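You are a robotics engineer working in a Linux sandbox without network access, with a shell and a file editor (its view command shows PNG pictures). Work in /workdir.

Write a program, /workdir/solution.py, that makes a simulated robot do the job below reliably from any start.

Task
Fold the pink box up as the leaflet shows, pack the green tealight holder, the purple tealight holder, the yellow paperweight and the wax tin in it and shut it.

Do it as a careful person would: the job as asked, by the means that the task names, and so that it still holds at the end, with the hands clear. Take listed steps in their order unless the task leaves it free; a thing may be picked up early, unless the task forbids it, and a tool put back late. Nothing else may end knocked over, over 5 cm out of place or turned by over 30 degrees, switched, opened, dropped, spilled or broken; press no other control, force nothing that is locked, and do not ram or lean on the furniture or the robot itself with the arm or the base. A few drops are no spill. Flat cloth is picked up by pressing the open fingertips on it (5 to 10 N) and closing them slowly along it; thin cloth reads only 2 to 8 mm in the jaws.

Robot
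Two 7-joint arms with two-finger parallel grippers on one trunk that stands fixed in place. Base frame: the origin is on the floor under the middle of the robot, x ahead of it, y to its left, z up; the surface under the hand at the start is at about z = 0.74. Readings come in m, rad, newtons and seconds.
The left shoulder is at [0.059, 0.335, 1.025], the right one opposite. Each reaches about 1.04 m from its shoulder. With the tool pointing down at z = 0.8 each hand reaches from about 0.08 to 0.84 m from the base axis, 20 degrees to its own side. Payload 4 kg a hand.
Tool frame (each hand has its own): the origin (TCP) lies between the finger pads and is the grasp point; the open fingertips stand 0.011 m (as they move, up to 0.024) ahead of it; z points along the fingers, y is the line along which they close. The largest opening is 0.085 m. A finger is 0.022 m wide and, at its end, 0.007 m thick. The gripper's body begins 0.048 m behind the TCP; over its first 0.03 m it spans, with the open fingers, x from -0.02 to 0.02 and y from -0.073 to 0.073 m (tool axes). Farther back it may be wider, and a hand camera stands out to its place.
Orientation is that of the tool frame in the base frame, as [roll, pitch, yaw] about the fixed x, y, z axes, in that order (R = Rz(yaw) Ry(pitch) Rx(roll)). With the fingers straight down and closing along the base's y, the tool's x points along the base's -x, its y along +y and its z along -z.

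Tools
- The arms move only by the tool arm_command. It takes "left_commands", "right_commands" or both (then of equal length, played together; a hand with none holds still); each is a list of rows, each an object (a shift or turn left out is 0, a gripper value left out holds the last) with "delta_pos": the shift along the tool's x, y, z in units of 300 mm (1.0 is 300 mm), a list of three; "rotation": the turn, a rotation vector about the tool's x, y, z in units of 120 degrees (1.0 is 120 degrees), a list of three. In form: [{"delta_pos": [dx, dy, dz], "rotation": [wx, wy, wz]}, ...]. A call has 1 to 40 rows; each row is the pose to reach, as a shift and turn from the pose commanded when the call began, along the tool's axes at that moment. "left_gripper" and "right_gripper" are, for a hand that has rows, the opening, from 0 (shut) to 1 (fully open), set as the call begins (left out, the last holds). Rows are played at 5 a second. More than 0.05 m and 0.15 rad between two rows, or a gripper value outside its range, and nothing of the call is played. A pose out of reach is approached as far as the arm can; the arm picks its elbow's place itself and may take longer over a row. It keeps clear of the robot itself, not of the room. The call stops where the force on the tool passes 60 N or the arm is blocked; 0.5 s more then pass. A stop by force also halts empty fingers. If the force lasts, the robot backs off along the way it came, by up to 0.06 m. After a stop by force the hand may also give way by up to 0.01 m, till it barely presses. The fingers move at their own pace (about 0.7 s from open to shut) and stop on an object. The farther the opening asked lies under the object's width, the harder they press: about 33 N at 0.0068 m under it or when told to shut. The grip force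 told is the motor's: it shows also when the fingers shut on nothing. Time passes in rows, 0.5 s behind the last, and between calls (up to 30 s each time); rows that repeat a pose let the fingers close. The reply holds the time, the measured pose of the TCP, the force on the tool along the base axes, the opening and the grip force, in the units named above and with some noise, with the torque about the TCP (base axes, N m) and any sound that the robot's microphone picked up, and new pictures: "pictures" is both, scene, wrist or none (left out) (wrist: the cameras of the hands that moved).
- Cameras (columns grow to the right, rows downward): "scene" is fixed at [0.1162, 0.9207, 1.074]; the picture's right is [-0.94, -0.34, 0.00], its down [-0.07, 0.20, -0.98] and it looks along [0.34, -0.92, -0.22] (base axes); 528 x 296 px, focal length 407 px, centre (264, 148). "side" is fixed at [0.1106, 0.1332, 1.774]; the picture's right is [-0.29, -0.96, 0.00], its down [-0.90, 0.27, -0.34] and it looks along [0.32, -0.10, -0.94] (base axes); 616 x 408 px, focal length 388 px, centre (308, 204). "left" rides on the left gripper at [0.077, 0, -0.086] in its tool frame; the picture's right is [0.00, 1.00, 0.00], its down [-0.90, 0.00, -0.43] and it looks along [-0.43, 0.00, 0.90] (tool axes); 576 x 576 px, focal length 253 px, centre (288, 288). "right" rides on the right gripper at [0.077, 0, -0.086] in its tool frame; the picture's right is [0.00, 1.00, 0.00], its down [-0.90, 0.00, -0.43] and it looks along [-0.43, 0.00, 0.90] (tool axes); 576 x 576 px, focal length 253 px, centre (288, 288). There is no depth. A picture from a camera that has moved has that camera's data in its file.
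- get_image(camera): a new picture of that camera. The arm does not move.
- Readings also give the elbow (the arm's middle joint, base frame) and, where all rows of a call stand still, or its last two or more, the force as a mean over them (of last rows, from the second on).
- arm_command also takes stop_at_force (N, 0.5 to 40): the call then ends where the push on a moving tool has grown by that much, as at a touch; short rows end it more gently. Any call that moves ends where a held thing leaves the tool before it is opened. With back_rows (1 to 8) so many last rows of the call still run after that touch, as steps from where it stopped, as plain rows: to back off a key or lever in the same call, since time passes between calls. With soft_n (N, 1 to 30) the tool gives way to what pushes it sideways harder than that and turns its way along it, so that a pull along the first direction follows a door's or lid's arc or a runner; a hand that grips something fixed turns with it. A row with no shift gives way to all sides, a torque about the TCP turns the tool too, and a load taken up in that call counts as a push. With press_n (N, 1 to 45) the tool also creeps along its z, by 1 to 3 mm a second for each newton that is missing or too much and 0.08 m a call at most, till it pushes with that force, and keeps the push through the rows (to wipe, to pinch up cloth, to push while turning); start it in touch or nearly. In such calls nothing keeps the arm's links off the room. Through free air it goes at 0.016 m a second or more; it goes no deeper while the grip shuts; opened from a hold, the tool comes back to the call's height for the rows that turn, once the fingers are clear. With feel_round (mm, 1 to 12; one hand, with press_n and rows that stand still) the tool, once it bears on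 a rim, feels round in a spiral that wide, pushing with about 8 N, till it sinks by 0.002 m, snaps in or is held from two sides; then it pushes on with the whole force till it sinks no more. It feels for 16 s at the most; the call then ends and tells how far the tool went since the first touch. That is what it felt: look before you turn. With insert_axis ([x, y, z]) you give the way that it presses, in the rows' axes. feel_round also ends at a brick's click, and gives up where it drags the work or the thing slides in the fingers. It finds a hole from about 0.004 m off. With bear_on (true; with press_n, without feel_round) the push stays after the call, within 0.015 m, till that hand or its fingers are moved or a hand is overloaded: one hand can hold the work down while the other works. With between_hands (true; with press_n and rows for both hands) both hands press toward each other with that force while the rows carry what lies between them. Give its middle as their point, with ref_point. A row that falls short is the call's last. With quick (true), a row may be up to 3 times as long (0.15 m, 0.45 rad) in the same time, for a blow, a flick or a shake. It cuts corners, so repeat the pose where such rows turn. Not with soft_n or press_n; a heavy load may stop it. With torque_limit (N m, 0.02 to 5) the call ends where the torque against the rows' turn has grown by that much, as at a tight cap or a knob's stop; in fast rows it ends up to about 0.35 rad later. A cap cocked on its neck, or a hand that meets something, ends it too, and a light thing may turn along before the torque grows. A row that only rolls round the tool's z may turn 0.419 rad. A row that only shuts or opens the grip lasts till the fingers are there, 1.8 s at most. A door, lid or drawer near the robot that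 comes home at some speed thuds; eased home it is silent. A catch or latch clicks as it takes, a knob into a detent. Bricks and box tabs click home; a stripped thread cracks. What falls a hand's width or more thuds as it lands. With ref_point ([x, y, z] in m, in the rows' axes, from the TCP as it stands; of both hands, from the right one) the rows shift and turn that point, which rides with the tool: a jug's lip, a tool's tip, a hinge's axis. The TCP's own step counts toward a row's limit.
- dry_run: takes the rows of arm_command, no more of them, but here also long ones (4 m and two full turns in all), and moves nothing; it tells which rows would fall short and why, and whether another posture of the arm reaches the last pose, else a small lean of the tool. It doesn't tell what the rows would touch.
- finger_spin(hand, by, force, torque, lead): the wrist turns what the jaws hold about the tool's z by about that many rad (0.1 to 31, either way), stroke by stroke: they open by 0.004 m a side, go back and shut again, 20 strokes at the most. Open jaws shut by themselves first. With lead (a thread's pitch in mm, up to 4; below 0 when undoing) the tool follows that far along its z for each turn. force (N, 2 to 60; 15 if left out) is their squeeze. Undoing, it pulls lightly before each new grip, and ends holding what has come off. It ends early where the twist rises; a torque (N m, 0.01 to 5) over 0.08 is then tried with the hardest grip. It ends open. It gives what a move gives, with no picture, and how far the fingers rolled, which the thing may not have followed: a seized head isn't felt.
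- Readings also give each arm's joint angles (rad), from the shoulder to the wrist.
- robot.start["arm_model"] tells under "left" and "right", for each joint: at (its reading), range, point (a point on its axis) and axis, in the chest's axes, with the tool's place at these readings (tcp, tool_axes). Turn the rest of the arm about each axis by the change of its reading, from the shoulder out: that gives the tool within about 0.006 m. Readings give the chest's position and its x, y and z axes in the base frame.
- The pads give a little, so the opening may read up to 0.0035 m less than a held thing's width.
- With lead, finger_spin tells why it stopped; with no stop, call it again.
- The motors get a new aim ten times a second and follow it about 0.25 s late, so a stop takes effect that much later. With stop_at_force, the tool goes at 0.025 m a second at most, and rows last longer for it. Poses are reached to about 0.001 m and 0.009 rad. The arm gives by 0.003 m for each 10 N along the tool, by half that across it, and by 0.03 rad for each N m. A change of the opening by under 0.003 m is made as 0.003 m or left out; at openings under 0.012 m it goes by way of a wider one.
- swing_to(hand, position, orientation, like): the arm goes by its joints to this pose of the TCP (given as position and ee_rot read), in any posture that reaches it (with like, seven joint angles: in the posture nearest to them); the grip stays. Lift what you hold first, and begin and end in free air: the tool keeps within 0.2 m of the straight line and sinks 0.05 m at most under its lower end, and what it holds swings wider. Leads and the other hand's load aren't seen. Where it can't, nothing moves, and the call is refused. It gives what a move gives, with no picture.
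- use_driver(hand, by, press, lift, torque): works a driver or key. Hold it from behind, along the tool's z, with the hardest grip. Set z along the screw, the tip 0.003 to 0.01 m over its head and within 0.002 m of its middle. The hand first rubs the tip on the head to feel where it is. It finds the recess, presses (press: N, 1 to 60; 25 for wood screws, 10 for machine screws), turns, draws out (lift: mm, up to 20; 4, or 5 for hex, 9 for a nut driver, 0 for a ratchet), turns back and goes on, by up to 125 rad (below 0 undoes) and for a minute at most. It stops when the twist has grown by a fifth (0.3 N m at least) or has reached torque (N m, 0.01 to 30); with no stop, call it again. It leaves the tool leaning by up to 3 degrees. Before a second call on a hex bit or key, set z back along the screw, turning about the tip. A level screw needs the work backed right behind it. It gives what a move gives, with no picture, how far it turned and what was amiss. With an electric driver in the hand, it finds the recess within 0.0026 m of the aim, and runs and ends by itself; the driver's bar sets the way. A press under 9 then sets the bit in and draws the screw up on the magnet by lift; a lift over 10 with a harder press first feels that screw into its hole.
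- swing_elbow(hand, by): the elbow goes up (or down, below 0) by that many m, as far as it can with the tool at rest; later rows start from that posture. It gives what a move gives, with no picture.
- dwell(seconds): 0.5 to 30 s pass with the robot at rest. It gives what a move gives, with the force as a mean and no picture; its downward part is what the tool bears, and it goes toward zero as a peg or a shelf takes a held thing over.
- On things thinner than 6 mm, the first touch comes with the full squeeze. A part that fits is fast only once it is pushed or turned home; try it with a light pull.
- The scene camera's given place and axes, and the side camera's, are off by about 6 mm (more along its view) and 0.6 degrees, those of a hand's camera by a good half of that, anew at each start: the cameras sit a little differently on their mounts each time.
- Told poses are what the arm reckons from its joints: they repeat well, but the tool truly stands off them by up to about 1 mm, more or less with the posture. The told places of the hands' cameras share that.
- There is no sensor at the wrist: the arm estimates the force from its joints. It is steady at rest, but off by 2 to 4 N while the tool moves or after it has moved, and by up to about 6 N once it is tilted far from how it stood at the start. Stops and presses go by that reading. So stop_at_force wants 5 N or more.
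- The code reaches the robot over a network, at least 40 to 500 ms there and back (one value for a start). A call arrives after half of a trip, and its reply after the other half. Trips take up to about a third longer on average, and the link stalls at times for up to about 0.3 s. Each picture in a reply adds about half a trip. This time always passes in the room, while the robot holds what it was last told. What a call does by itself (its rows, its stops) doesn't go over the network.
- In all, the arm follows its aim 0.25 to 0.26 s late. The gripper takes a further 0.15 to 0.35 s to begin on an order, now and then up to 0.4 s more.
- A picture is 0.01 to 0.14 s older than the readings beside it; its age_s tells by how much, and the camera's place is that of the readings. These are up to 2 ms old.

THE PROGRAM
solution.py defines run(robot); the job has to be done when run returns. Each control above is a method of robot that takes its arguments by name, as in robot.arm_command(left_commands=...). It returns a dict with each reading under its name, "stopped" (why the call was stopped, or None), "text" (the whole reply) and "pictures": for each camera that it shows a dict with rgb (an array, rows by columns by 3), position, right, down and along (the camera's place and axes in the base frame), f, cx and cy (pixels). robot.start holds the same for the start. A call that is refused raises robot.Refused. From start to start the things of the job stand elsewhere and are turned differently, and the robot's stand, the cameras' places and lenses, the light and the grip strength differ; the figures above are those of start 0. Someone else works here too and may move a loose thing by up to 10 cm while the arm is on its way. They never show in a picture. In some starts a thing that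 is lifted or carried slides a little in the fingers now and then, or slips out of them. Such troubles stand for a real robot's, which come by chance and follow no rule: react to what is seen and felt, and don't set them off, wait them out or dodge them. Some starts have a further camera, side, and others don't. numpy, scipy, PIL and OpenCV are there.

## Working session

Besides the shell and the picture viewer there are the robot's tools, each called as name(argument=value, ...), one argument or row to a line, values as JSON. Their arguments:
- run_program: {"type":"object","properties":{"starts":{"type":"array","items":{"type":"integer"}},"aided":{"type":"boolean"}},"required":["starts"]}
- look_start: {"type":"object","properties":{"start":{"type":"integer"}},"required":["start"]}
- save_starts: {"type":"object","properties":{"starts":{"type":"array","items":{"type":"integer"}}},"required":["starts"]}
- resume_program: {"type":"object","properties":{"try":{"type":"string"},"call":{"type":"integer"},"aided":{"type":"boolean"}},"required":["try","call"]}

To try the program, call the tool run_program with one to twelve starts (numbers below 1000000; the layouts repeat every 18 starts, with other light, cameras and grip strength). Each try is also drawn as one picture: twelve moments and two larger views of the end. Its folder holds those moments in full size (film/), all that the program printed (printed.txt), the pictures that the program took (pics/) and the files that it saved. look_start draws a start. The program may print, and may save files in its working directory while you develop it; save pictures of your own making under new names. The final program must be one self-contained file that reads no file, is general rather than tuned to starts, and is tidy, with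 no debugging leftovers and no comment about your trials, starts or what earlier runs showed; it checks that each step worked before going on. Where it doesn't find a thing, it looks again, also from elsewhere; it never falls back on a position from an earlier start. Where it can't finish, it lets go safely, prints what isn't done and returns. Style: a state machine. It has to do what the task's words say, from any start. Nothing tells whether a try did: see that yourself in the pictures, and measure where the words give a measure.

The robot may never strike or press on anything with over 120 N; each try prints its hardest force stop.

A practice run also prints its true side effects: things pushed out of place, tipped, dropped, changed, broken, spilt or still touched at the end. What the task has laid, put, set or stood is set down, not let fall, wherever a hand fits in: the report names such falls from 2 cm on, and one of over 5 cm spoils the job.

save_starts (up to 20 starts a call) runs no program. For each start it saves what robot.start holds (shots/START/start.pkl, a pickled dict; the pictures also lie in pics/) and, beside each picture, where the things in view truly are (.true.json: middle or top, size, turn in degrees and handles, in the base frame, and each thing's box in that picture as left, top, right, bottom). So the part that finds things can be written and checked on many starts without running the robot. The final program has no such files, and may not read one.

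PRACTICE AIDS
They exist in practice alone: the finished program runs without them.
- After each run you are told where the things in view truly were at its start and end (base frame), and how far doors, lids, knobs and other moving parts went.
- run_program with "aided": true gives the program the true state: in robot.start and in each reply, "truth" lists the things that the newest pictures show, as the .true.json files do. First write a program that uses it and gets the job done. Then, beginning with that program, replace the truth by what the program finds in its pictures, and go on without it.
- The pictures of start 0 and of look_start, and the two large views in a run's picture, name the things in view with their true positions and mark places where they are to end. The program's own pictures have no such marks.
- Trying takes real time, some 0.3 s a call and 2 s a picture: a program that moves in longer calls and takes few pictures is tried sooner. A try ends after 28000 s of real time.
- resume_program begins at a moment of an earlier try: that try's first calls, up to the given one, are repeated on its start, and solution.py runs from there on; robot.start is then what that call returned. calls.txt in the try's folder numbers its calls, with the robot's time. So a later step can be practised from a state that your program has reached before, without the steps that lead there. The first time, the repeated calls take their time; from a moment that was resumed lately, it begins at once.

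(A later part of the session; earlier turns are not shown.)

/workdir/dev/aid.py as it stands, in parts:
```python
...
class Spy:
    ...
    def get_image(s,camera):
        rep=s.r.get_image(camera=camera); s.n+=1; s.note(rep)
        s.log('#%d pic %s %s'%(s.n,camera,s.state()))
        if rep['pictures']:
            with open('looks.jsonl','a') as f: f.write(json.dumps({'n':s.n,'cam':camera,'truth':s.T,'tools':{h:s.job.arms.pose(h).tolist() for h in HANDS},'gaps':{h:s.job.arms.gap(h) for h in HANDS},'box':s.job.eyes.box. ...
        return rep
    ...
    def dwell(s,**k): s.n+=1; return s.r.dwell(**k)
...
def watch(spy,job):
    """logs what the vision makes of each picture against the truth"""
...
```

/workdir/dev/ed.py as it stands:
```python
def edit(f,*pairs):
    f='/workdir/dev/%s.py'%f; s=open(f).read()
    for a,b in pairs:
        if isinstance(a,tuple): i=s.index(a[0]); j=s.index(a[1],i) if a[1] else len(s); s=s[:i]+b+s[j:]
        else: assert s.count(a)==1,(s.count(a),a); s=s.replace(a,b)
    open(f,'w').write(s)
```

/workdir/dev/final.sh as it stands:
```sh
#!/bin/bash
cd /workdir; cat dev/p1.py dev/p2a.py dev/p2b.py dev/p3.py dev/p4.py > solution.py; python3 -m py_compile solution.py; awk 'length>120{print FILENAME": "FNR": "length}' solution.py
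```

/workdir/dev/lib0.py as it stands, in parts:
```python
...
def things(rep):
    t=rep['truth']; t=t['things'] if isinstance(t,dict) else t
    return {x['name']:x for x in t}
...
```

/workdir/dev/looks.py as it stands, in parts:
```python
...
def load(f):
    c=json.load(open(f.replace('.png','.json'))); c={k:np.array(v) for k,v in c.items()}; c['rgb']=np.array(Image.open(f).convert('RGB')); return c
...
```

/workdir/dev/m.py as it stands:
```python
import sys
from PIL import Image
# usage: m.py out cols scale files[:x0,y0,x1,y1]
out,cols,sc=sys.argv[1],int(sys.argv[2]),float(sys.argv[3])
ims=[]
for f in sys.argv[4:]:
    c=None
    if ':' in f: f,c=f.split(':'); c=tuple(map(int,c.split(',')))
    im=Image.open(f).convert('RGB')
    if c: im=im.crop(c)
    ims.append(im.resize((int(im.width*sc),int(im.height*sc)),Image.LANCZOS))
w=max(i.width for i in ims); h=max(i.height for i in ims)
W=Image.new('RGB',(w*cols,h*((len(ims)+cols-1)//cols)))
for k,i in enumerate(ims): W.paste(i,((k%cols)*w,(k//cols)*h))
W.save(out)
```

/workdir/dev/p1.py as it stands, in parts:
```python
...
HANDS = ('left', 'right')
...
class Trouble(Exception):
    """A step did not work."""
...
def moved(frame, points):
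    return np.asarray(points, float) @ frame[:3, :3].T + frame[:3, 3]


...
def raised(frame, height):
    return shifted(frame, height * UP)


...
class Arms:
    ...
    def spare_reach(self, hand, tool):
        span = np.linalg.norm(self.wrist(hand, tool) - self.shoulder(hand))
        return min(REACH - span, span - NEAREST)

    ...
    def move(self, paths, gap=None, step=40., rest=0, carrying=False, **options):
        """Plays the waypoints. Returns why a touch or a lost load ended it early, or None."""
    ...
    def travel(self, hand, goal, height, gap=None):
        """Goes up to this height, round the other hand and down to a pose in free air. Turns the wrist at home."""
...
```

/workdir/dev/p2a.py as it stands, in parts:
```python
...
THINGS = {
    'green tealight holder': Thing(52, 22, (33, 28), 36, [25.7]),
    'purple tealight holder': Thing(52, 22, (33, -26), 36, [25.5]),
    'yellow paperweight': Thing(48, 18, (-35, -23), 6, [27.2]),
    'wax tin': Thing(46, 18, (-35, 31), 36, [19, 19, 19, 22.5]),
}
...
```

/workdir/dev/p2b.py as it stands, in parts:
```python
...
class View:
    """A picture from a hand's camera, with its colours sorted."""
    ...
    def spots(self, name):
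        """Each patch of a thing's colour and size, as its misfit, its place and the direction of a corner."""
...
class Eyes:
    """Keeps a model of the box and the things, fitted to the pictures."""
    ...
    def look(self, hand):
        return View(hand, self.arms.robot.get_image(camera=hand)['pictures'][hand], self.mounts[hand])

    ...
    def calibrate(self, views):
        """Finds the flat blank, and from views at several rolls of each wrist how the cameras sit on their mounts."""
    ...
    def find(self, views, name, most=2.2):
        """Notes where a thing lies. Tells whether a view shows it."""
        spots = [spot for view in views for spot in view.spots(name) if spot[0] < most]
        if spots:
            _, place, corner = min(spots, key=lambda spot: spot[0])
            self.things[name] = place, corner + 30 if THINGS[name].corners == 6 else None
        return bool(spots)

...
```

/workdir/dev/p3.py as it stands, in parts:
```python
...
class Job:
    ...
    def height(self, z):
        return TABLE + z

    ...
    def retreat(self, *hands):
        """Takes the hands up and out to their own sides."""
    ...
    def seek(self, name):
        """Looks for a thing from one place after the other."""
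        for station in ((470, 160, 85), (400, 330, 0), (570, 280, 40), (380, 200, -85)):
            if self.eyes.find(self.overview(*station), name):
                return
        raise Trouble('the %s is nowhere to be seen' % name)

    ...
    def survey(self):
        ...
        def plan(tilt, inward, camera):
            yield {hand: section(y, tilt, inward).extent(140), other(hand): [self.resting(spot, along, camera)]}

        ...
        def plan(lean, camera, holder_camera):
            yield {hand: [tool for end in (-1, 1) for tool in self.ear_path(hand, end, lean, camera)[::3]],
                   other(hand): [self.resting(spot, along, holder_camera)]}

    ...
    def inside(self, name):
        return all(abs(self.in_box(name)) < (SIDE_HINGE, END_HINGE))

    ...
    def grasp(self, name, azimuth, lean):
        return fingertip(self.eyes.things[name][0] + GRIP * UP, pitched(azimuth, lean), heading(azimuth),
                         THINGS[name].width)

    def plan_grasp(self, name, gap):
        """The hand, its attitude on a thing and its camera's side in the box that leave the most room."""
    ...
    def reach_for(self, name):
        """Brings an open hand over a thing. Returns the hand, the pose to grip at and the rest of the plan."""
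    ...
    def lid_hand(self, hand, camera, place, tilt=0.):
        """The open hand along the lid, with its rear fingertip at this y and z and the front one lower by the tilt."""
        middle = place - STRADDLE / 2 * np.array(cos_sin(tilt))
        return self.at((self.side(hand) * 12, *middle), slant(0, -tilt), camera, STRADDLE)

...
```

View /workdir/dev/a.png

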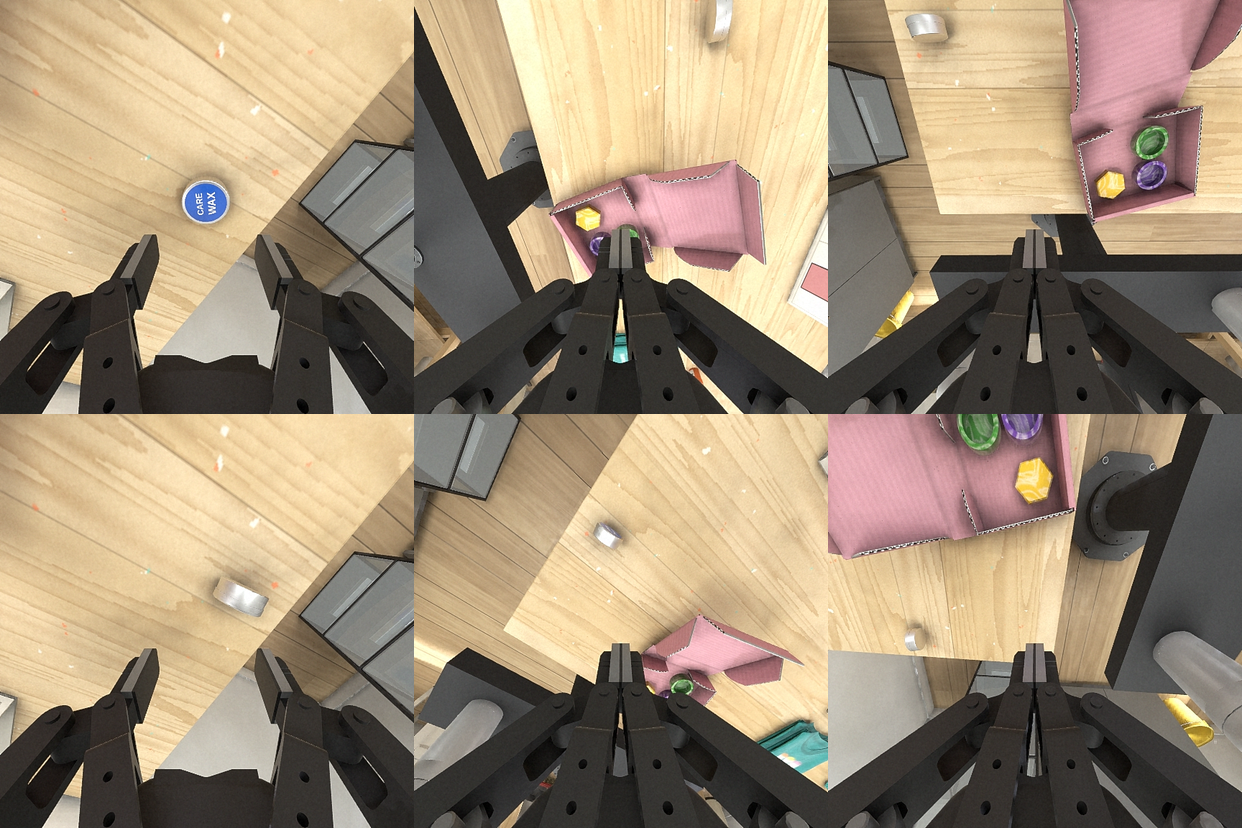

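```bash
cd /workdir && cat > dev/peek.py <<'E'
def run(robot):
    print(robot.start['text'][:1500])
    r = robot.get_image(camera='left')
    print([ (t.get('name'), t) for t in r.get('truth', []) if 'tin' in str(t)][:2])
    r = robot.dwell(seconds=1.0)
    print(r['left_opening'], r['left_position'])
    r = robot.get_image(camera='left')
    print([ (t.get('name'), t) for t in r.get('truth', []) if 'tin' in str(t)][:2])
E
cp dev/peek.py solution.py
```

```text
(no output)
```

resume_program(
  try="064_start59",
  call=373,
  aided=true,
)

```text
start 59: the program ran to its end; ended at 803 s after 3 calls; force stops 0; side effects: none; picture: runs/065_start59/film.png
truly, at the start (base frame, m): pink box middle [0.513, 0.056, 0.741], turned -75.0 degrees; green tealight holder middle [0.431, 0.305, 0.751], turned -132.0 degrees; pink box inside top [0.515, 0.057, 0.743], turned -75.0 degrees; purple tealight holder middle [0.432, -0.24, 0.751], turned 61.0 degrees; yellow paperweight middle [0.435, -0.161, 0.749], turned -2.0 degrees; wax tin middle [0.645, 0.323, 0.749], turned -146.0 degrees; pink box left back ear middle [0.576, 0.189, 0.741], turned to 0.0 degrees (shut 90.0, open 0.0); pink box left side middle [0.484, 0.164, 0.741], turned to 0.0 degrees (shut 90.0, open 0.0); pink box left lid wing middle [0.67, 0.204, 0.741], turned to 0.0 degrees (shut 90.0, open 0.0); pink box right front ear middle [0.449, -0.076, 0.741], turned to -0.0 degrees (shut 90.0, open 0.0); pink box right side middle [0.543, -0.051, 0.741], turned to 0.0 degrees (shut 90.0, open 0.0); pink box left front ear middle [0.39, 0.138, 0.741], turned to -0.0 degrees (shut 90.0, open 0.0); pink box back wall middle [0.606, 0.082, 0.741], turned to -0.0 degrees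 (shut 90.0, open 0.0); pink box lid middle [0.694, 0.106, 0.741], turned to -0.0 degrees (shut 90.0, open 0.0); pink box right back ear middle [0.635, -0.025, 0.741], turned to 0.0 degrees (shut 90.0, open 0.0); folded teal t-shirt middle [0.496, -0.445, 0.771], turned -89.0 degrees
truly, at the end (base frame, m): pink box middle [0.429, 0.03, 0.741], turned -73.0 degrees; green tealight holder middle [0.468, 0.007, 0.754], turned -129.0 degrees; pink box inside top [0.431, 0.03, 0.743], turned -73.0 degrees; purple tealight holder middle [0.413, -0.008, 0.754], turned 48.0 degrees; yellow paperweight middle [0.393, 0.059, 0.752], turned -42.0 degrees; wax tin middle [0.611, 0.339, 0.762], turned -98.0 degrees; pink box left lid wing middle [0.558, 0.155, 0.823], turned to 88.7 degrees (shut 90.0, open 0.0); pink box lid flap middle [0.642, 0.095, 0.863], turned to 55.7 degrees (shut 90.0, open 0.0); pink box lid middle [0.589, 0.079, 0.806], turned to -0.1 degrees (shut 90.0, open 0.0); pink box right side middle [0.454, -0.053, 0.766], turned to 89.1 degrees (shut 90.0, open 0.0); pink box right front ear middle [0.38, -0.045, 0.766], turned to 89.6 degrees (shut 90.0, open 0.0); pink box left back ear middle [0.479, 0.107, 0.766], turned to 86.3 degrees (shut 90.0, open 0.0); folded teal t-shirt middle [0.496, -0.445, 0.771], turned -89.0 degrees; folded teal t-shirt middle [0.499, -0.44, 0.75], turned -91.0 degrees; pink box back wall middle [0.517, 0.057, 0.755], turned to 34.0 degrees (shut 90.0, open 0.0); pink box wall top middle [0.363, 0.01, 0.791], turned to 88.3 degrees (shut 90.0, open 0.0)
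truly, parts that move: pink box left back ear turns from 90 (shut) to 0 (open) degrees: 0 at the start, -2 to 162.1 on the way, 86.3 at the end; pink box left side turns from 90 (shut) to 0 (open) degrees: 0 at the start, 0 to 135.6 on the way, 89.1 at the end; pink box left lid wing turns from 90 (shut) to 0 (open) degrees: 0 at the start, 0 to 170.1 on the way, 88.7 at the end; pink box right front ear turns from 90 (shut) to 0 (open) degrees: -0 at the start, -1.5 to 161.2 on the way, 89.6 at the end; pink box right side turns from 90 (shut) to 0 (open) degrees: 0 at the start, 0 to 135.3 on the way, 89.1 at the end; pink box left front ear turns from 90 (shut) to 0 (open) degrees: -0 at the start, -2 to 162.7 on the way, 89.6 at the end; pink box back wall turns from 90 (shut) to 0 (open) degrees: -0 at the start, -1.8 to 90 on the way, 34 at the end; pink box lid turns from 90 (shut) to 0 (open) degrees: -0 at the start, -0.1 to 0.2 on the way, -0.1 at the end
t: 801.3
left_position: [0.6489, 0.3262, 0.7699]
left_ee_rot: [-3.14, 0.007, -2.618]
left_force: [1.4, -0.1, -1.4]
left_ft_torque: [-0.12, 0.2, 0.1]
left_opening: 0.0384
left_finger_force: 0.1
left_joint angles: [-0.309, 1.049, -0.656, 1.279, 0.67, 1.026, 2.173]
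left_elbow: [0.4039, 0.4469, 1.2378]
right_position: [0.4285, -0.2343, 0.9555]
right_ee_rot: [-3.138, -0.004, -0.237]
right_force: [-0.7, -0.1, -2.0]
right_ft_torque: [0.12, -0.26, -0.07]
right_opening: 0.054
right_finger_force: 0.1
right_joint angles: [-0.201, 0.328, -0.585, 1.841, 0.206, 1.03, -0.702]
right_elbow: [0.1881, -0.3629, 1.4238]
left joints allow a turn about the tool's z of: [1.047, -6.283]
chest position: [0.0, -0.0001, 1.0248]
chest axes: [[1.0, 0.0, 0.0], [0.0, 1.0, 0.0], [0.0, 0.0, 1.0]]
[('wax tin', {'name': 'wax tin', 'centre': [0.611, 0.339, 0.762], 'size': [0.046, 0.046, 0.018], 'yaw': -98.0, 'tilt': 83, 'foot_top_z': [0.73, 0.795]})]
0.0384 [0.6489, 0.3263, 0.7699]
[('wax tin', {'name': 'wax tin', 'centre': [0.611, 0.339, 0.762], 'size': [0.046, 0.046, 0.018], 'yaw': -98.0, 'tilt': 83, 'foot_top_z': [0.73, 0.795]})]
```

resume_program(
  try="064_start59",
  call=370,
  aided=true,
)

```text
start 59: the program ran to its end; ended at 798 s after 3 calls; force stops 0; side effects: none; picture: runs/066_start59/film.png
truly, at the start (base frame, m): pink box middle [0.513, 0.056, 0.741], turned -75.0 degrees; green tealight holder middle [0.431, 0.305, 0.751], turned -132.0 degrees; pink box inside top [0.515, 0.057, 0.743], turned -75.0 degrees; purple tealight holder middle [0.432, -0.24, 0.751], turned 61.0 degrees; yellow paperweight middle [0.435, -0.161, 0.749], turned -2.0 degrees; wax tin middle [0.645, 0.323, 0.749], turned -146.0 degrees; pink box left back ear middle [0.576, 0.189, 0.741], turned to 0.0 degrees (shut 90.0, open 0.0); pink box left side middle [0.484, 0.164, 0.741], turned to 0.0 degrees (shut 90.0, open 0.0); pink box left lid wing middle [0.67, 0.204, 0.741], turned to 0.0 degrees (shut 90.0, open 0.0);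 pink box right front ear middle [0.449, -0.076, 0.741], turned to -0.0 degrees (shut 90.0, open 0.0); pink box right side middle [0.543, -0.051, 0.741], turned to 0.0 degrees (shut 90.0, open 0.0); pink box left front ear middle [0.39, 0.138, 0.741], turned to -0.0 degrees (shut 90.0, open 0.0); pink box back wall middle [0.606, 0.082, 0.741], turned to -0.0 degrees (shut 90.0, open 0.0); pink box lid middle [0.694, 0.106, 0.741], turned to -0.0 degrees (shut 90.0, open 0.0); pink box right back ear middle [0.635, -0.025, 0.741], turned to 0.0 degrees (shut 90.0, open 0.0); folded teal t-shirt middle [0.496, -0.445, 0.771], turned -89.0 degrees
truly, at the end (base frame, m): pink box middle [0.429, 0.03, 0.741], turned -73.0 degrees; green tealight holder middle [0.468, 0.007, 0.754], turned -129.0 degrees; pink box inside top [0.431, 0.03, 0.743], turned -73.0 degrees; purple tealight holder middle [0.413, -0.008, 0.754], turned 48.0 degrees; yellow paperweight middle [0.393, 0.059, 0.752], turned -42.0 degrees; wax tin middle [0.601, 0.349, 0.749], turned -149.0 degrees; pink box left lid wing middle [0.558, 0.155, 0.823], turned to 88.7 degrees (shut 90.0, open 0.0); pink box lid flap middle [0.642, 0.095, 0.863], turned to 55.7 degrees (shut 90.0, open 0.0); pink box lid middle [0.589, 0.079, 0.806], turned to -0.1 degrees (shut 90.0, open 0.0); pink box right side middle [0.454, -0.053, 0.766], turned to 89.1 degrees (shut 90.0, open 0.0); pink box right front ear middle [0.38, -0.045, 0.766], turned to 89.6 degrees (shut 90.0, open 0.0); pink box left back ear middle [0.479, 0.107, 0.766], turned to 86.3 degrees (shut 90.0, open 0.0); folded teal t-shirt middle [0.496, -0.445, 0.771], turned -89.0 degrees; folded teal t-shirt middle [0.499, -0.44, 0.75], turned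 -91.0 degrees; pink box back wall middle [0.517, 0.057, 0.755], turned to 34.0 degrees (shut 90.0, open 0.0); pink box wall top middle [0.363, 0.01, 0.791], turned to 88.3 degrees (shut 90.0, open 0.0)
truly, parts that move: pink box left back ear turns from 90 (shut) to 0 (open) degrees: 0 at the start, -2 to 162.1 on the way, 86.3 at the end; pink box left side turns from 90 (shut) to 0 (open) degrees: 0 at the start, 0 to 135.6 on the way, 89.1 at the end; pink box left lid wing turns from 90 (shut) to 0 (open) degrees: 0 at the start, 0 to 170.1 on the way, 88.7 at the end; pink box right front ear turns from 90 (shut) to 0 (open) degrees: -0 at the start, -1.5 to 161.2 on the way, 89.6 at the end; pink box right side turns from 90 (shut) to 0 (open) degrees: 0 at the start, 0 to 135.3 on the way, 89.1 at the end; pink box left front ear turns from 90 (shut) to 0 (open) degrees: -0 at the start, -2 to 162.7 on the way, 89.6 at the end; pink box back wall turns from 90 (shut) to 0 (open) degrees: -0 at the start, -1.8 to 90 on the way, 34 at the end; pink box lid turns from 90 (shut) to 0 (open) degrees: -0 at the start, -0.1 to 0.2 on the way, -0.1 at the end
t: 796.2
left_position: [0.6479, 0.3258, 0.7907]
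left_ee_rot: [-3.138, 0.002, -2.611]
left_force: [1.6, 0.8, -2.0]
left_ft_torque: [-0.17, 0.2, 0.04]
left_opening: 0.064
left_finger_force: 0.1
left_joint angles: [-0.316, 1.023, -0.674, 1.267, 0.651, 1.066, 2.182]
left_elbow: [0.3969, 0.4469, 1.2478]
right_position: [0.4285, -0.2344, 0.9555]
right_ee_rot: [-3.138, -0.004, -0.237]
right_force: [-0.5, -0.2, -1.6]
right_ft_torque: [0.1, -0.22, -0.04]
right_opening: 0.054
right_finger_force: 0.1
right_joint angles: [-0.201, 0.328, -0.585, 1.841, 0.206, 1.03, -0.702]
right_elbow: [0.1881, -0.3629, 1.4238]
left joints allow a turn about the tool's z of: [1.047, -6.283]
chest position: [-0.0001, -0.0001, 1.0248]
chest axes: [[1.0, 0.0, 0.0001], [0.0, 1.0, 0.0], [-0.0001, 0.0, 1.0]]
[('wax tin', {'name': 'wax tin', 'centre': [0.601, 0.349, 0.749], 'size': [0.046, 0.046, 0.018], 'yaw': -149.0, 'tilt': 0, 'foot_top_z': [0.74, 0.758]})]
0.064 [0.6474, 0.3263, 0.7904]
[('wax tin', {'name': 'wax tin', 'centre': [0.601, 0.349, 0.749], 'size': [0.046, 0.046, 0.018], 'yaw': -149.0, 'tilt': 0, 'foot_top_z': [0.74, 0.758]})]
```

```bash
cd /workdir && ls runs/066_start59/pics | tail -6; python3 dev/m.py dev/a.png 2 0.9 runs/064_start59/pics/419_left.png $(ls runs/066_start59/pics/*left.png | tail -1); cat dev/mk.sh dev/rs.sh; cat dev/aid.py; cat dev/ed.py
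```

```text
422_left.json
422_left.png
424_left.json
424_left.png
#!/bin/bash
# usage: mk.sh 'python body of run' [start for arm_model]
cd /workdir
{ cat dev/p1.py dev/p2a.py; [ -f dev/p2b.py ] && cat dev/p2b.py; cat dev/p3.py; sed 's/^def run(/def final_run(/' dev/p4.py; cat dev/aid.py
python3 -c "
import pickle; print('MODEL=',pickle.load(open('shots/${2:-7}/start.pkl','rb'))['arm_model'])"
echo "def run(robot):"; echo "$1" | sed 's/^/    /'; } > solution.py
python3 -m py_compile solution.py
#!/bin/bash
# rs.sh run first last [extra args]: build a resume solution
m=$(grep -h -o "{'left'.*}" /workdir/runs/$1/log.txt | head -1); s=${1##*start}
/workdir/dev/mk.sh "dev_run(robot,$2,$3,MODEL,mounts=$m$4)" $((s%18))


# ======== development only
import json, time
np.set_printoptions(suppress=True)
SHORT={'floor':'fl','left side':'Ls','right side':'Rs','left front ear':'LF','right front ear':'RF','left back ear':'LB','right back ear':'RB','front wall':'fw','wall top':'top','inner wall':'in','back wall':'bw','lid':'lid','flap':'flap','left wing':'Lw','right wing':'Rw'}
class Spy:
    def __init__(s,robot,model=None):
        s.r=robot; s.Refused=getattr(robot,'Refused',RuntimeError); s.start=dict(robot.start); s.T={}; s.n=0; s.job=None; s.seen={}
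        if 'left_position' not in s.start: s.start={**robot.dwell(seconds=.5),**s.start}
        if 'arm_model' not in s.start: s.start['arm_model']=model
        s.note(s.start)
    def note(s,rep):
        t=rep.get('truth',[]); t=t['things'] if isinstance(t,dict) else t
        s.T.update({x['name']:x for x in t}); s.seen={x['name']:x for x in t}
    def angles(s): return {n[9:].replace('lid ',''):t['now'] for n,t in s.T.items() if 'now' in t}
    def state(s):
        A=s.angles(); b=s.T.get('pink box',{})
        return ' '.join('%s=%.0f'%(v,A[k]) for k,v in SHORT.items() if abs(A.get(k,0))>.9)+' %s %s %s'%(b.get('centre'),b.get('yaw'),b.get('tilt'))
    def get_image(s,camera):
        rep=s.r.get_image(camera=camera); s.n+=1; s.note(rep)
        s.log('#%d pic %s %s'%(s.n,camera,s.state()))
        if rep['pictures']:
            with open('looks.jsonl','a') as f: f.write(json.dumps({'n':s.n,'cam':camera,'truth':s.T,'tools':{h:s.job.arms.pose(h).tolist() for h in HANDS},'gaps':{h:s.job.arms.gap(h) for h in HANDS},'box':s.job.eyes.box.tolist(),'creases':s.job.eyes.creases})+'\n')
        return rep
    def log(s,t):
        with open(vars(s.r).get('logname','log.txt'),'a') as f: f.write(t+'\n')
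    def swing_to(s,**k):
        try: rep=s.r.swing_to(**k)
        except s.Refused as e: s.log('   ! swing refused %s'%e); print('  swing refused',s.n); raise
        s.n+=1; s.note(rep); h=k['hand']; s.log('#%d t=%.0f swing_to %s q%s\n      %s'%(s.n,rep['t'],h,np.round(np.degrees(rep[h+'_joint angles'])).astype(int),s.state())); return rep
    def dwell(s,**k): s.n+=1; return s.r.dwell(**k)
    def arm_command(s,**k):
        import inspect
        rep=s.r.arm_command(**k); s.n+=1; s.note(rep); B=np.linalg.inv(s.job.eyes.box)
        who='<'.join('%s:%d'%(f.function,f.lineno) for f in inspect.stack(0)[2:5])
        out='#%d t=%.0f %s'%(s.n,rep['t'],who)
        for h in HANDS:
            if h+'_commands' in k:
                T=pose(np.array(rep[h+'_position'])*1000,Rotation.from_euler('xyz',rep[h+'_ee_rot']).as_matrix()); g=rep[h+'_opening']*1000
                out+=' | %s%d %s F%s g%.1f q%s'%(h[0],len(k[h+'_commands']),np.round(moved(B@T,[0,0,tip_ahead(g)]),1),np.round(B[:3,:3]@rep[h+'_force']).astype(int),g,np.round(np.degrees(rep[h+'_joint angles'])).astype(int))
        s.log(out+'\n      '+s.state())
        for l in rep['text'].split('\n'):
            if l and not l.startswith(('t:','left_','right_','chest','left joints','right joints')):
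                s.log('   ! '+l)
                if not re.search('held thing|stops so far|heard: (click|nothing)|joints allow',l): print('  !#%d'%s.n,who[:30],l[:130])
        return rep
class TruthEyes(Eyes):
    def update(s):
        spy=s.arms.robot; T=spy.T
        if 'pink box' not in T: return
        b=T['pink box']; s.box=pose([b['centre'][0]*1000,b['centre'][1]*1000,740],turn(UP,b['yaw']))
        s.creases.update(spy.angles()); t=b.get('tilt',0); t=t if t>2 else 0
        s.creases['floor']=t; s.creases['back wall']-=t; s.box=shifted(s.box,-s.box[:3,1]*71.6*(1-np.cos(np.radians(t))))
        for n in THINGS:
            if n in T: s.things[n]=(np.array([*T[n]['centre'][:2],.74])*1000,T[n]['yaw']+30 if 'yellow' in n else None)
    def look(s,hand): s.arms.robot.get_image(camera=hand)
    def match(s,views): s.update()
    calibrate=search=match
    def measure(s,views,name,most=0): s.update(); return s.creases[name]+(s.creases['wall top'] if name=='inner wall' else 0)
    def find(s,views,name,most=0): s.update(); return True
    def clutter(s,p): return 0
    def free_ahead(s,v): return 110
def watch(spy,job):
    """logs what the vision makes of each picture against the truth"""
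    E=job.eyes
    def wrapf(name):
        f=getattr(E,name)
        def g(views,*a,**k):
            t=time.process_time()
            try: r=f(views,*a,**k); return r
            except Trouble as e: r='FAIL'; raise
            finally:
                b=spy.T.get('pink box'); out=''
                if name=='find':
                    if r and a[0] in spy.T: out='%s %s'%(a[0][:3],np.round(E.things[a[0]][0][:2]-np.array(spy.T[a[0]]['centre'][:2])*1000,1))
                    elif len(a)<2 or a[1]>2: out='%s NOT FOUND'%a[0][:3]
                elif b:
                    A=spy.angles(); A['floor']=b['tilt']; A['back wall']=A.get('back wall',0)-b['tilt']; out='%s %s %.1f sup%s %s'%(r if r is not None else '',np.round((E.box[:2,3]-np.array(b['centre'][:2])*1000)@E.box[:2,:2]+[0,71.6*(1-np.cos(np.radians(b['tilt'])))],1),wrap(bearing(E.box[:,0])-b['yaw']),tuple(map(int,E.support(views,2))),' '.join('%s%+.0f'%(SHORT[n],E.creases[n]-A.get(n,0)) for n in SHORT if abs(E.creases[n]-A.get(n,0))>4))
                    if name=='calibrate': out+=' '+str({h:np.round(m,2).tolist() for h,m in E.mounts.items()})
                if out: spy.log('   V %s %s'%(name,out))
        setattr(E,name,g)
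    fa=E.free_ahead
    def g(v): r=fa(v); spy.log('   V free %s'%r); return r
    E.free_ahead=g
    for n in ('match','measure','find','calibrate'): wrapf(n)
def restore(spy,job,first,mounts):
    E=job.eyes; job.arms.clicks=int(first>5); E.mounts={h:np.array(m) for h,m in (mounts or E.mounts).items()}
    job.arms.lift(*HANDS,to=job.height(190)); job.overview(); job.overview(430,200,0); E.__class__,c=TruthEyes,E.__class__; E.update(); E.__class__=c
    E.loose={n for n,a in E.creases.items() if a>5}
    if first>5: E.settle(LOCKED)
    job.retreat(*HANDS)
def dev_run(robot,first=0,last=99,model=None,truth=False,tries=3,mounts=None,before=None):
    global Eyes,Job,STATES,TRIES
    if truth: Eyes=TruthEyes
    spy=Spy(robot,model); job=Job(spy); spy.job=job; local='logname' in vars(robot)
    if not truth: watch(spy,job)
    if first: restore(spy,job,first,mounts)
    if before: before(job)
    def logged(k,action):
        def g(*a):
            try: action(*a)
            except (Trouble,spy.Refused) as t:
                spy.log('   == %s TROUBLE %s'%(k,t)); print(k,'#%d'%spy.n,'TROUBLE',spy.state(),robot.report() if local else ''); raise
            spy.log('   == %s done'%k)
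            if local: print(k,'#%d t=%.0f'%(spy.n,job.arms.now['t']),spy.state() if k in (4,5,7,8,9,10,11,16) else '',robot.report())
            else: print('%s#%d'%(k,spy.n),end=' ')
        return g
    keep=Job,STATES,TRIES
    job.take_stock=logged('stock',job.take_stock)
    STATES=[(t,logged(k,a) if first<=k<=last else lambda j:None,b) for k,(t,a,b) in enumerate(STATES)]; Job=lambda r:job; TRIES=tries
    try: final_run(spy)
    finally: Job,STATES,TRIES=keep
    print(spy.state(),[(n[:3],np.round(moved(np.linalg.inv(job.eyes.box),np.array(spy.T[n]['centre'])*1000)).tolist(),spy.T[n]['tilt']) for n in THINGS if n in spy.T])
    return job
def edit(f,*pairs):
    f='/workdir/dev/%s.py'%f; s=open(f).read()
    for a,b in pairs:
        if isinstance(a,tuple): i=s.index(a[0]); j=s.index(a[1],i) if a[1] else len(s); s=s[:i]+b+s[j:]
        else: assert s.count(a)==1,(s.count(a),a); s=s.replace(a,b)
    open(f,'w').write(s)
```

View /workdir/dev/a.png

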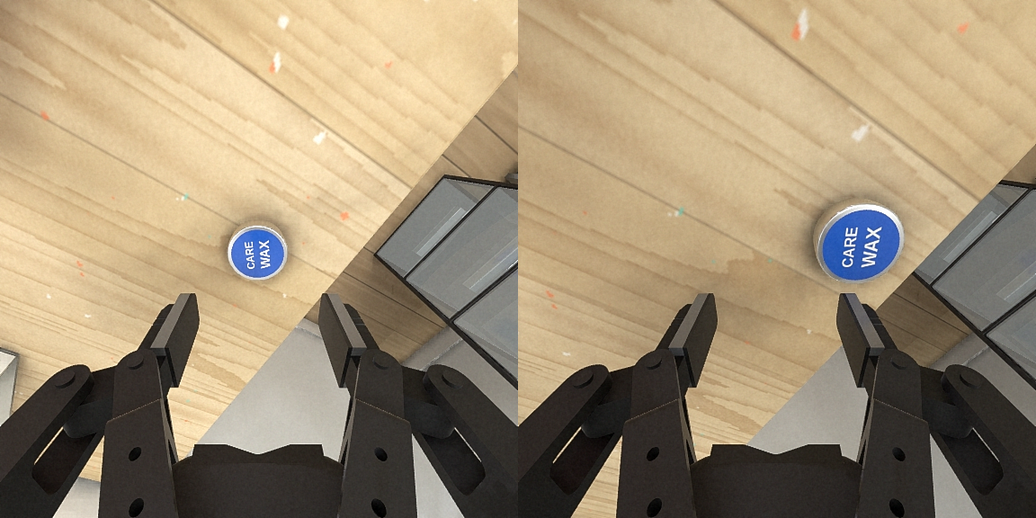

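```bash
cd /workdir && cat > /tmp/e1.py <<'E'
import sys; sys.path.insert(0,'/workdir/dev')
from ed import edit
edit('p3',
('''        hand, tool, camera, lean = self.reach_for(name)
        arms.move({hand: tool}, step=12)
''','''        hand, tool, camera, lean = self.reach_for(name)
'''),
(('    def reach_for(self, name):','    def lid_hand('),
'''    def reach_for(self, name):
        """Brings an open hand round a thing. Returns the hand, its pose and the rest of the plan."""
        arms = self.arms
        for _ in range(4):
            gap = THINGS[name].width + (10 if self.inside(name) else 18)
            hand, azimuth, lean, camera = self.plan_grasp(name, gap)
            hover = raised(self.grasp(name, azimuth, lean), 68)
            arms.travel(hand, hover, self.height(190 if arms.spare_reach(hand, raised(hover, 120)) > 0 else 90), gap)
            tool = self.come_down(hand, name, azimuth, lean)
            if tool is not None:
                return hand, tool, camera, lean
            self.retreat(*HANDS)
        raise Trouble('the %s does not stay where it is' % name)

    def come_down(self, hand, name, azimuth, lean):
        """Lowers the hand from look to look. Returns the pose to grip at, or None if the thing has moved."""
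        eyes = self.eyes
        for heights, most in (((45, 22), 2.2), ((16, 0), 3.5)):
            place = eyes.things[name][0]
            if not eyes.find([eyes.look(hand)], name, most):
                self.retreat(hand)
                self.seek(name)
                return None
            found, flats = eyes.things[name]
            askew = 0 if flats is None else (flats + 120 - azimuth) % 60 - 30
            tool = self.grasp(name, azimuth + askew, lean)
            if (np.linalg.norm(found - place) > 8 or abs(askew) > 10
                    or self.arms.move({hand: [raised(tool, z) for z in heights]}, step=12, stop_at_force=12)):
                return None
        return tool

'''))
E
python3 /tmp/e1.py && grep -n "V calibrate" runs/055_start4/log.txt | head -2; ls runs/064_start59; sed -n 1,3p runs/055_start4/log.txt | cut -c1-200
```

```text
29:   V calibrate  [-0.3  0.8] -0.5 sup(1190, 65)  {'left': [-0.26, 0.44, 7.26, -0.4, 0.02, 0.02], 'right': [0.69, -2.49, -8.62, 0.02, 0.23, 0.03]}
calls.txt
film
film.png
pics
printed.txt
solution.py
#1 t=9 swing_to left q[-34  22 -61 100  21  70   2]
       [0.522, -0.041, 0.741] -92.0 0
#2 t=17 swing_to right q[-34  23 -61 100  21  70   2]
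```

```bash
cd /workdir && cat > dev/mounts.py <<'E'
import sys, json, glob, numpy as np
from PIL import Image
exec(open('/workdir/dev/p1.py').read()+open('/workdir/dev/p2a.py').read()+open('/workdir/dev/p2b.py').read())
def view(p):
    j=json.load(open(p[:-4]+'.json')); j['rgb']=np.array(Image.open(p).convert('RGB'))
    return View(p[:-4].split('_')[-1],j,np.zeros(6))
if __name__=='__main__':
    fs=[f for f in sorted(glob.glob('/workdir/runs/%s/pics/*.png'%sys.argv[1])) if '/000_' not in f][:6]
    E=Eyes(None); E.calibrate([view(f) for f in fs]); print({h:np.round(m,2).tolist() for h,m in E.mounts.items()})
E
m=$(python3 dev/mounts.py 064_start59); echo $m; dev/mk.sh "dev_run(robot,15,16,MODEL,mounts=$m,tries=3)" 5; tail -3 solution.py | cut -c1-250
```

```text
{'left': [0.7, -1.08, 8.17, -0.2, -0.12, -0.08], 'right': [-1.97, 0.14, -0.84, 0.53, 0.1, 0.07]}
MODEL= {'left': {'at': [-0.47002, 0.41609, -0.95347, 1.46136, 0.34051, 1.43728, 2.65849], 'range': [[-3.05433, 3.05433], [-2.19911, 2.19911], [-3.05433, 3.05433], [0.03491, 2.53073], [-3.05433, 3.05433], [-2.04204, 2.04204], [-3.05433, 3.05433]], 'po
def run(robot):
    dev_run(robot,15,16,MODEL,mounts={'left': [0.7, -1.08, 8.17, -0.2, -0.12, -0.08], 'right': [-1.97, 0.14, -0.84, 0.53, 0.1, 0.07]},tries=3)
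```

resume_program(
  try="064_start59",
  call=367,
  aided=true,
)

```text
start 59: the program ran to its end; ended at 978 s after 72 calls; force stops 0; side effects: none; picture: runs/067_start59/film.png
truly, at the start (base frame, m): pink box middle [0.513, 0.056, 0.741], turned -75.0 degrees; green tealight holder middle [0.431, 0.305, 0.751], turned -132.0 degrees; pink box inside top [0.515, 0.057, 0.743], turned -75.0 degrees; purple tealight holder middle [0.432, -0.24, 0.751], turned 61.0 degrees; yellow paperweight middle [0.435, -0.161, 0.749], turned -2.0 degrees; wax tin middle [0.645, 0.323, 0.749], turned -146.0 degrees; pink box left back ear middle [0.576, 0.189, 0.741], turned to 0.0 degrees (shut 90.0, open 0.0); pink box left side middle [0.484, 0.164, 0.741], turned to 0.0 degrees (shut 90.0, open 0.0); pink box left lid wing middle [0.67, 0.204, 0.741], turned to 0.0 degrees (shut 90.0, open 0.0); pink box right front ear middle [0.449, -0.076, 0.741], turned to -0.0 degrees (shut 90.0, open 0.0); pink box right side middle [0.543, -0.051, 0.741], turned to 0.0 degrees (shut 90.0, open 0.0); pink box left front ear middle [0.39, 0.138, 0.741], turned to -0.0 degrees (shut 90.0, open 0.0); pink box back wall middle [0.606, 0.082, 0.741], turned to -0.0 degrees (shut 90.0, open 0.0); pink box lid middle [0.694, 0.106, 0.741], turned to -0.0 degrees (shut 90.0, open 0.0); pink box right back ear middle [0.635, -0.025, 0.741], turned to 0.0 degrees (shut 90.0, open 0.0); folded teal t-shirt middle [0.496, -0.445, 0.771], turned -89.0 degrees
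truly, at the end (base frame, m): pink box middle [0.418, 0.027, 0.741], turned -74.0 degrees; green tealight holder middle [0.458, 0.003, 0.754], turned -130.0 degrees; pink box inside top [0.42, 0.027, 0.743], turned -74.0 degrees; purple tealight holder middle [0.401, -0.012, 0.754], turned 48.0 degrees; yellow paperweight middle [0.382, 0.056, 0.752], turned -43.0 degrees; wax tin middle [0.438, 0.072, 0.752], turned -149.0 degrees; pink box right side middle [0.442, -0.057, 0.766], turned to 89.4 degrees (shut 90.0, open 0.0); pink box right lid wing middle [0.443, -0.052, 0.77], turned to 89.3 degrees (shut 90.0, open 0.0); pink box left lid wing middle [0.397, 0.106, 0.77], turned to 88.6 degrees (shut 90.0, open 0.0); pink box left side middle [0.394, 0.11, 0.766], turned to 89.4 degrees (shut 90.0, open 0.0); pink box right front ear middle [0.368, -0.048, 0.766], turned to 89.6 degrees (shut 90.0, open 0.0); pink box left back ear middle [0.467, 0.103, 0.766], turned to 89.7 degrees (shut 90.0, open 0.0); folded teal t-shirt middle [0.496, -0.445, 0.771], turned -89.0 degrees; folded teal t-shirt middle [0.499, -0.44, 0.75], turned -91.0 degrees; pink box wall top middle [0.352, 0.007, 0.791], turned to 88.1 degrees (shut 90.0, open 0.0); pink box right back ear middle [0.5, -0.011, 0.766], turned to 89.7 degrees (shut 90.0, open 0.0)
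truly, parts that move: pink box left back ear turns from 90 (shut) to 0 (open) degrees: 0 at the start, -2 to 162.1 on the way, 89.7 at the end; pink box left side turns from 90 (shut) to 0 (open) degrees: 0 at the start, 0 to 135.6 on the way, 89.4 at the end; pink box left lid wing turns from 90 (shut) to 0 (open) degrees: 0 at the start, 0 to 170.1 on the way, 88.6 at the end; pink box right front ear turns from 90 (shut) to 0 (open) degrees: -0 at the start, -1.5 to 161.2 on the way, 89.6 at the end; pink box right side turns from 90 (shut) to 0 (open) degrees: 0 at the start, 0 to 135.3 on the way, 89.4 at the end; pink box left front ear turns from 90 (shut) to 0 (open) degrees: -0 at the start, -2 to 162.7 on the way, 89.6 at the end; pink box back wall turns from 90 (shut) to 0 (open) degrees: -0 at the start, -1.8 to 90.5 on the way, 90.2 at the end; pink box lid turns from 90 (shut) to 0 (open) degrees: -0 at the start, -0.1 to 91.8 on the way, 91.8 at the end
15#39 16#72 The box is folded, packed and shut.
Ls=89 Rs=89 LF=90 RF=90 LB=90 RB=90 fw=89 top=88 in=91 bw=90 lid=92 flap=88 Lw=89 Rw=89 [0.418, 0.027, 0.741] -74.0 0 [('gre', [36.0, 32.0, 14.0], 0), ('pur', [34.0, -27.0, 14.0], 0), ('yel', [-36.0, -26.0, 12.0], 0), ('wax', [-36.0, 32.0, 12.0], 0)]
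```

```bash
cd /workdir && grep -n "V find\|come_down\|reach_for\|TROUBLE\| ! " runs/067_start59/log.txt | cut -c1-190 | head -50
```

```text
25:#15 t=839 circle:392<travel:380<reach_for:1471 | l10 [-216.8  292.7   78.9] F[0 0 0] g64.0 q[-19  56 -42  71  37  67 111]
28:   V find wax [1.7 3.1]
29:#17 t=842 come_down:1491<reach_for:1472<pack:1396 | l4 [-220.2  295.1   32.6] F[0 1 1] g64.0 q[-19  59 -40  72  39  62 110]
32:   V find wax [1.  2.6]
33:#19 t=843 lift:327<retreat:939<reach_for:1475 | l2 [-219.8  294.6  100.1] F[ 0  1 -2] g64.0 q[-19  54 -42  69  35  69 112] | r2 [253.2 -77.3 191. ] F[ 0  0 -1] g0.0 q[-25  25 -55 105  23 
35:#20 t=846 go_home:335<retreat:940<reach_for:1475 | l8 [-253.6   78.5  196.5] F[ 0  1 -2] g64.0 q[-37  25 -58 106  24  62 113] | r8 [253.4 -77.5 191. ] F[ 0  0 -1] g0.0 q[-26  25 -55 105  
37:#21 t=851 circle:392<travel:380<reach_for:1471 | l9 [-258.8  259.2   79.5] F[ 0  1 -2] g64.0 q[-28  54 -50  82  43  65 136]
40:   V find wax [2.4 2.2]
41:#23 t=854 come_down:1491<reach_for:1472<pack:1396 | l4 [-257.3  259.6   32.7] F[0 1 0] g64.0 q[-27  58 -48  83  46  60 134]
44:   V find wax [2.5 2. ]
45:#25 t=856 come_down:1491<reach_for:1472<pack:1396 | l3 [-256.9  260.1   10.4] F[-1  1 -1] g64.0 q[-27  59 -46  84  48  58 133]
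70:   V find wax [2.4 2.2]
82:   V find pur [ 7.5 -3.3]
83:   V find yel [4.8 0.7]
84:   V find wax [4.8 0.4]
99:   V find gre [-3.1  0.7]
100:   V find wax [-3.1  1.4]
```

```bash
cd /workdir
cat > /tmp/body.txt <<'E'
spy=Spy(robot); job=Job(spy); spy.job=job; watch(spy,job); job.survey()
out=[]
f=job.eyes.find
def g(views,name,most=2.2):
    if len(views)==1 and most>2:
        s=sorted(x[0] for x in views[0].spots(name)); r=f(views,name,most)
        e=np.linalg.norm(job.eyes.things[name][0][:2]-np.array(spy.T[name]['centre'][:2])*1000)
        out.append('%s%s %s e%.1f'%(name[0],'c' if most>3 else 'h','%.1f'%s[0] if s else 'NONE',e)); return r
    return f(views,name,most)
job.eyes.find=g
for name in THINGS:
    try: job.reach_for(name)
    except Trouble as t: out.append('TROUBLE %s'%t)
    job.retreat(*HANDS)
print(' | '.join(out))
E
dev/mk.sh "$(cat /tmp/body.txt)"
```

```text
(no output)
```

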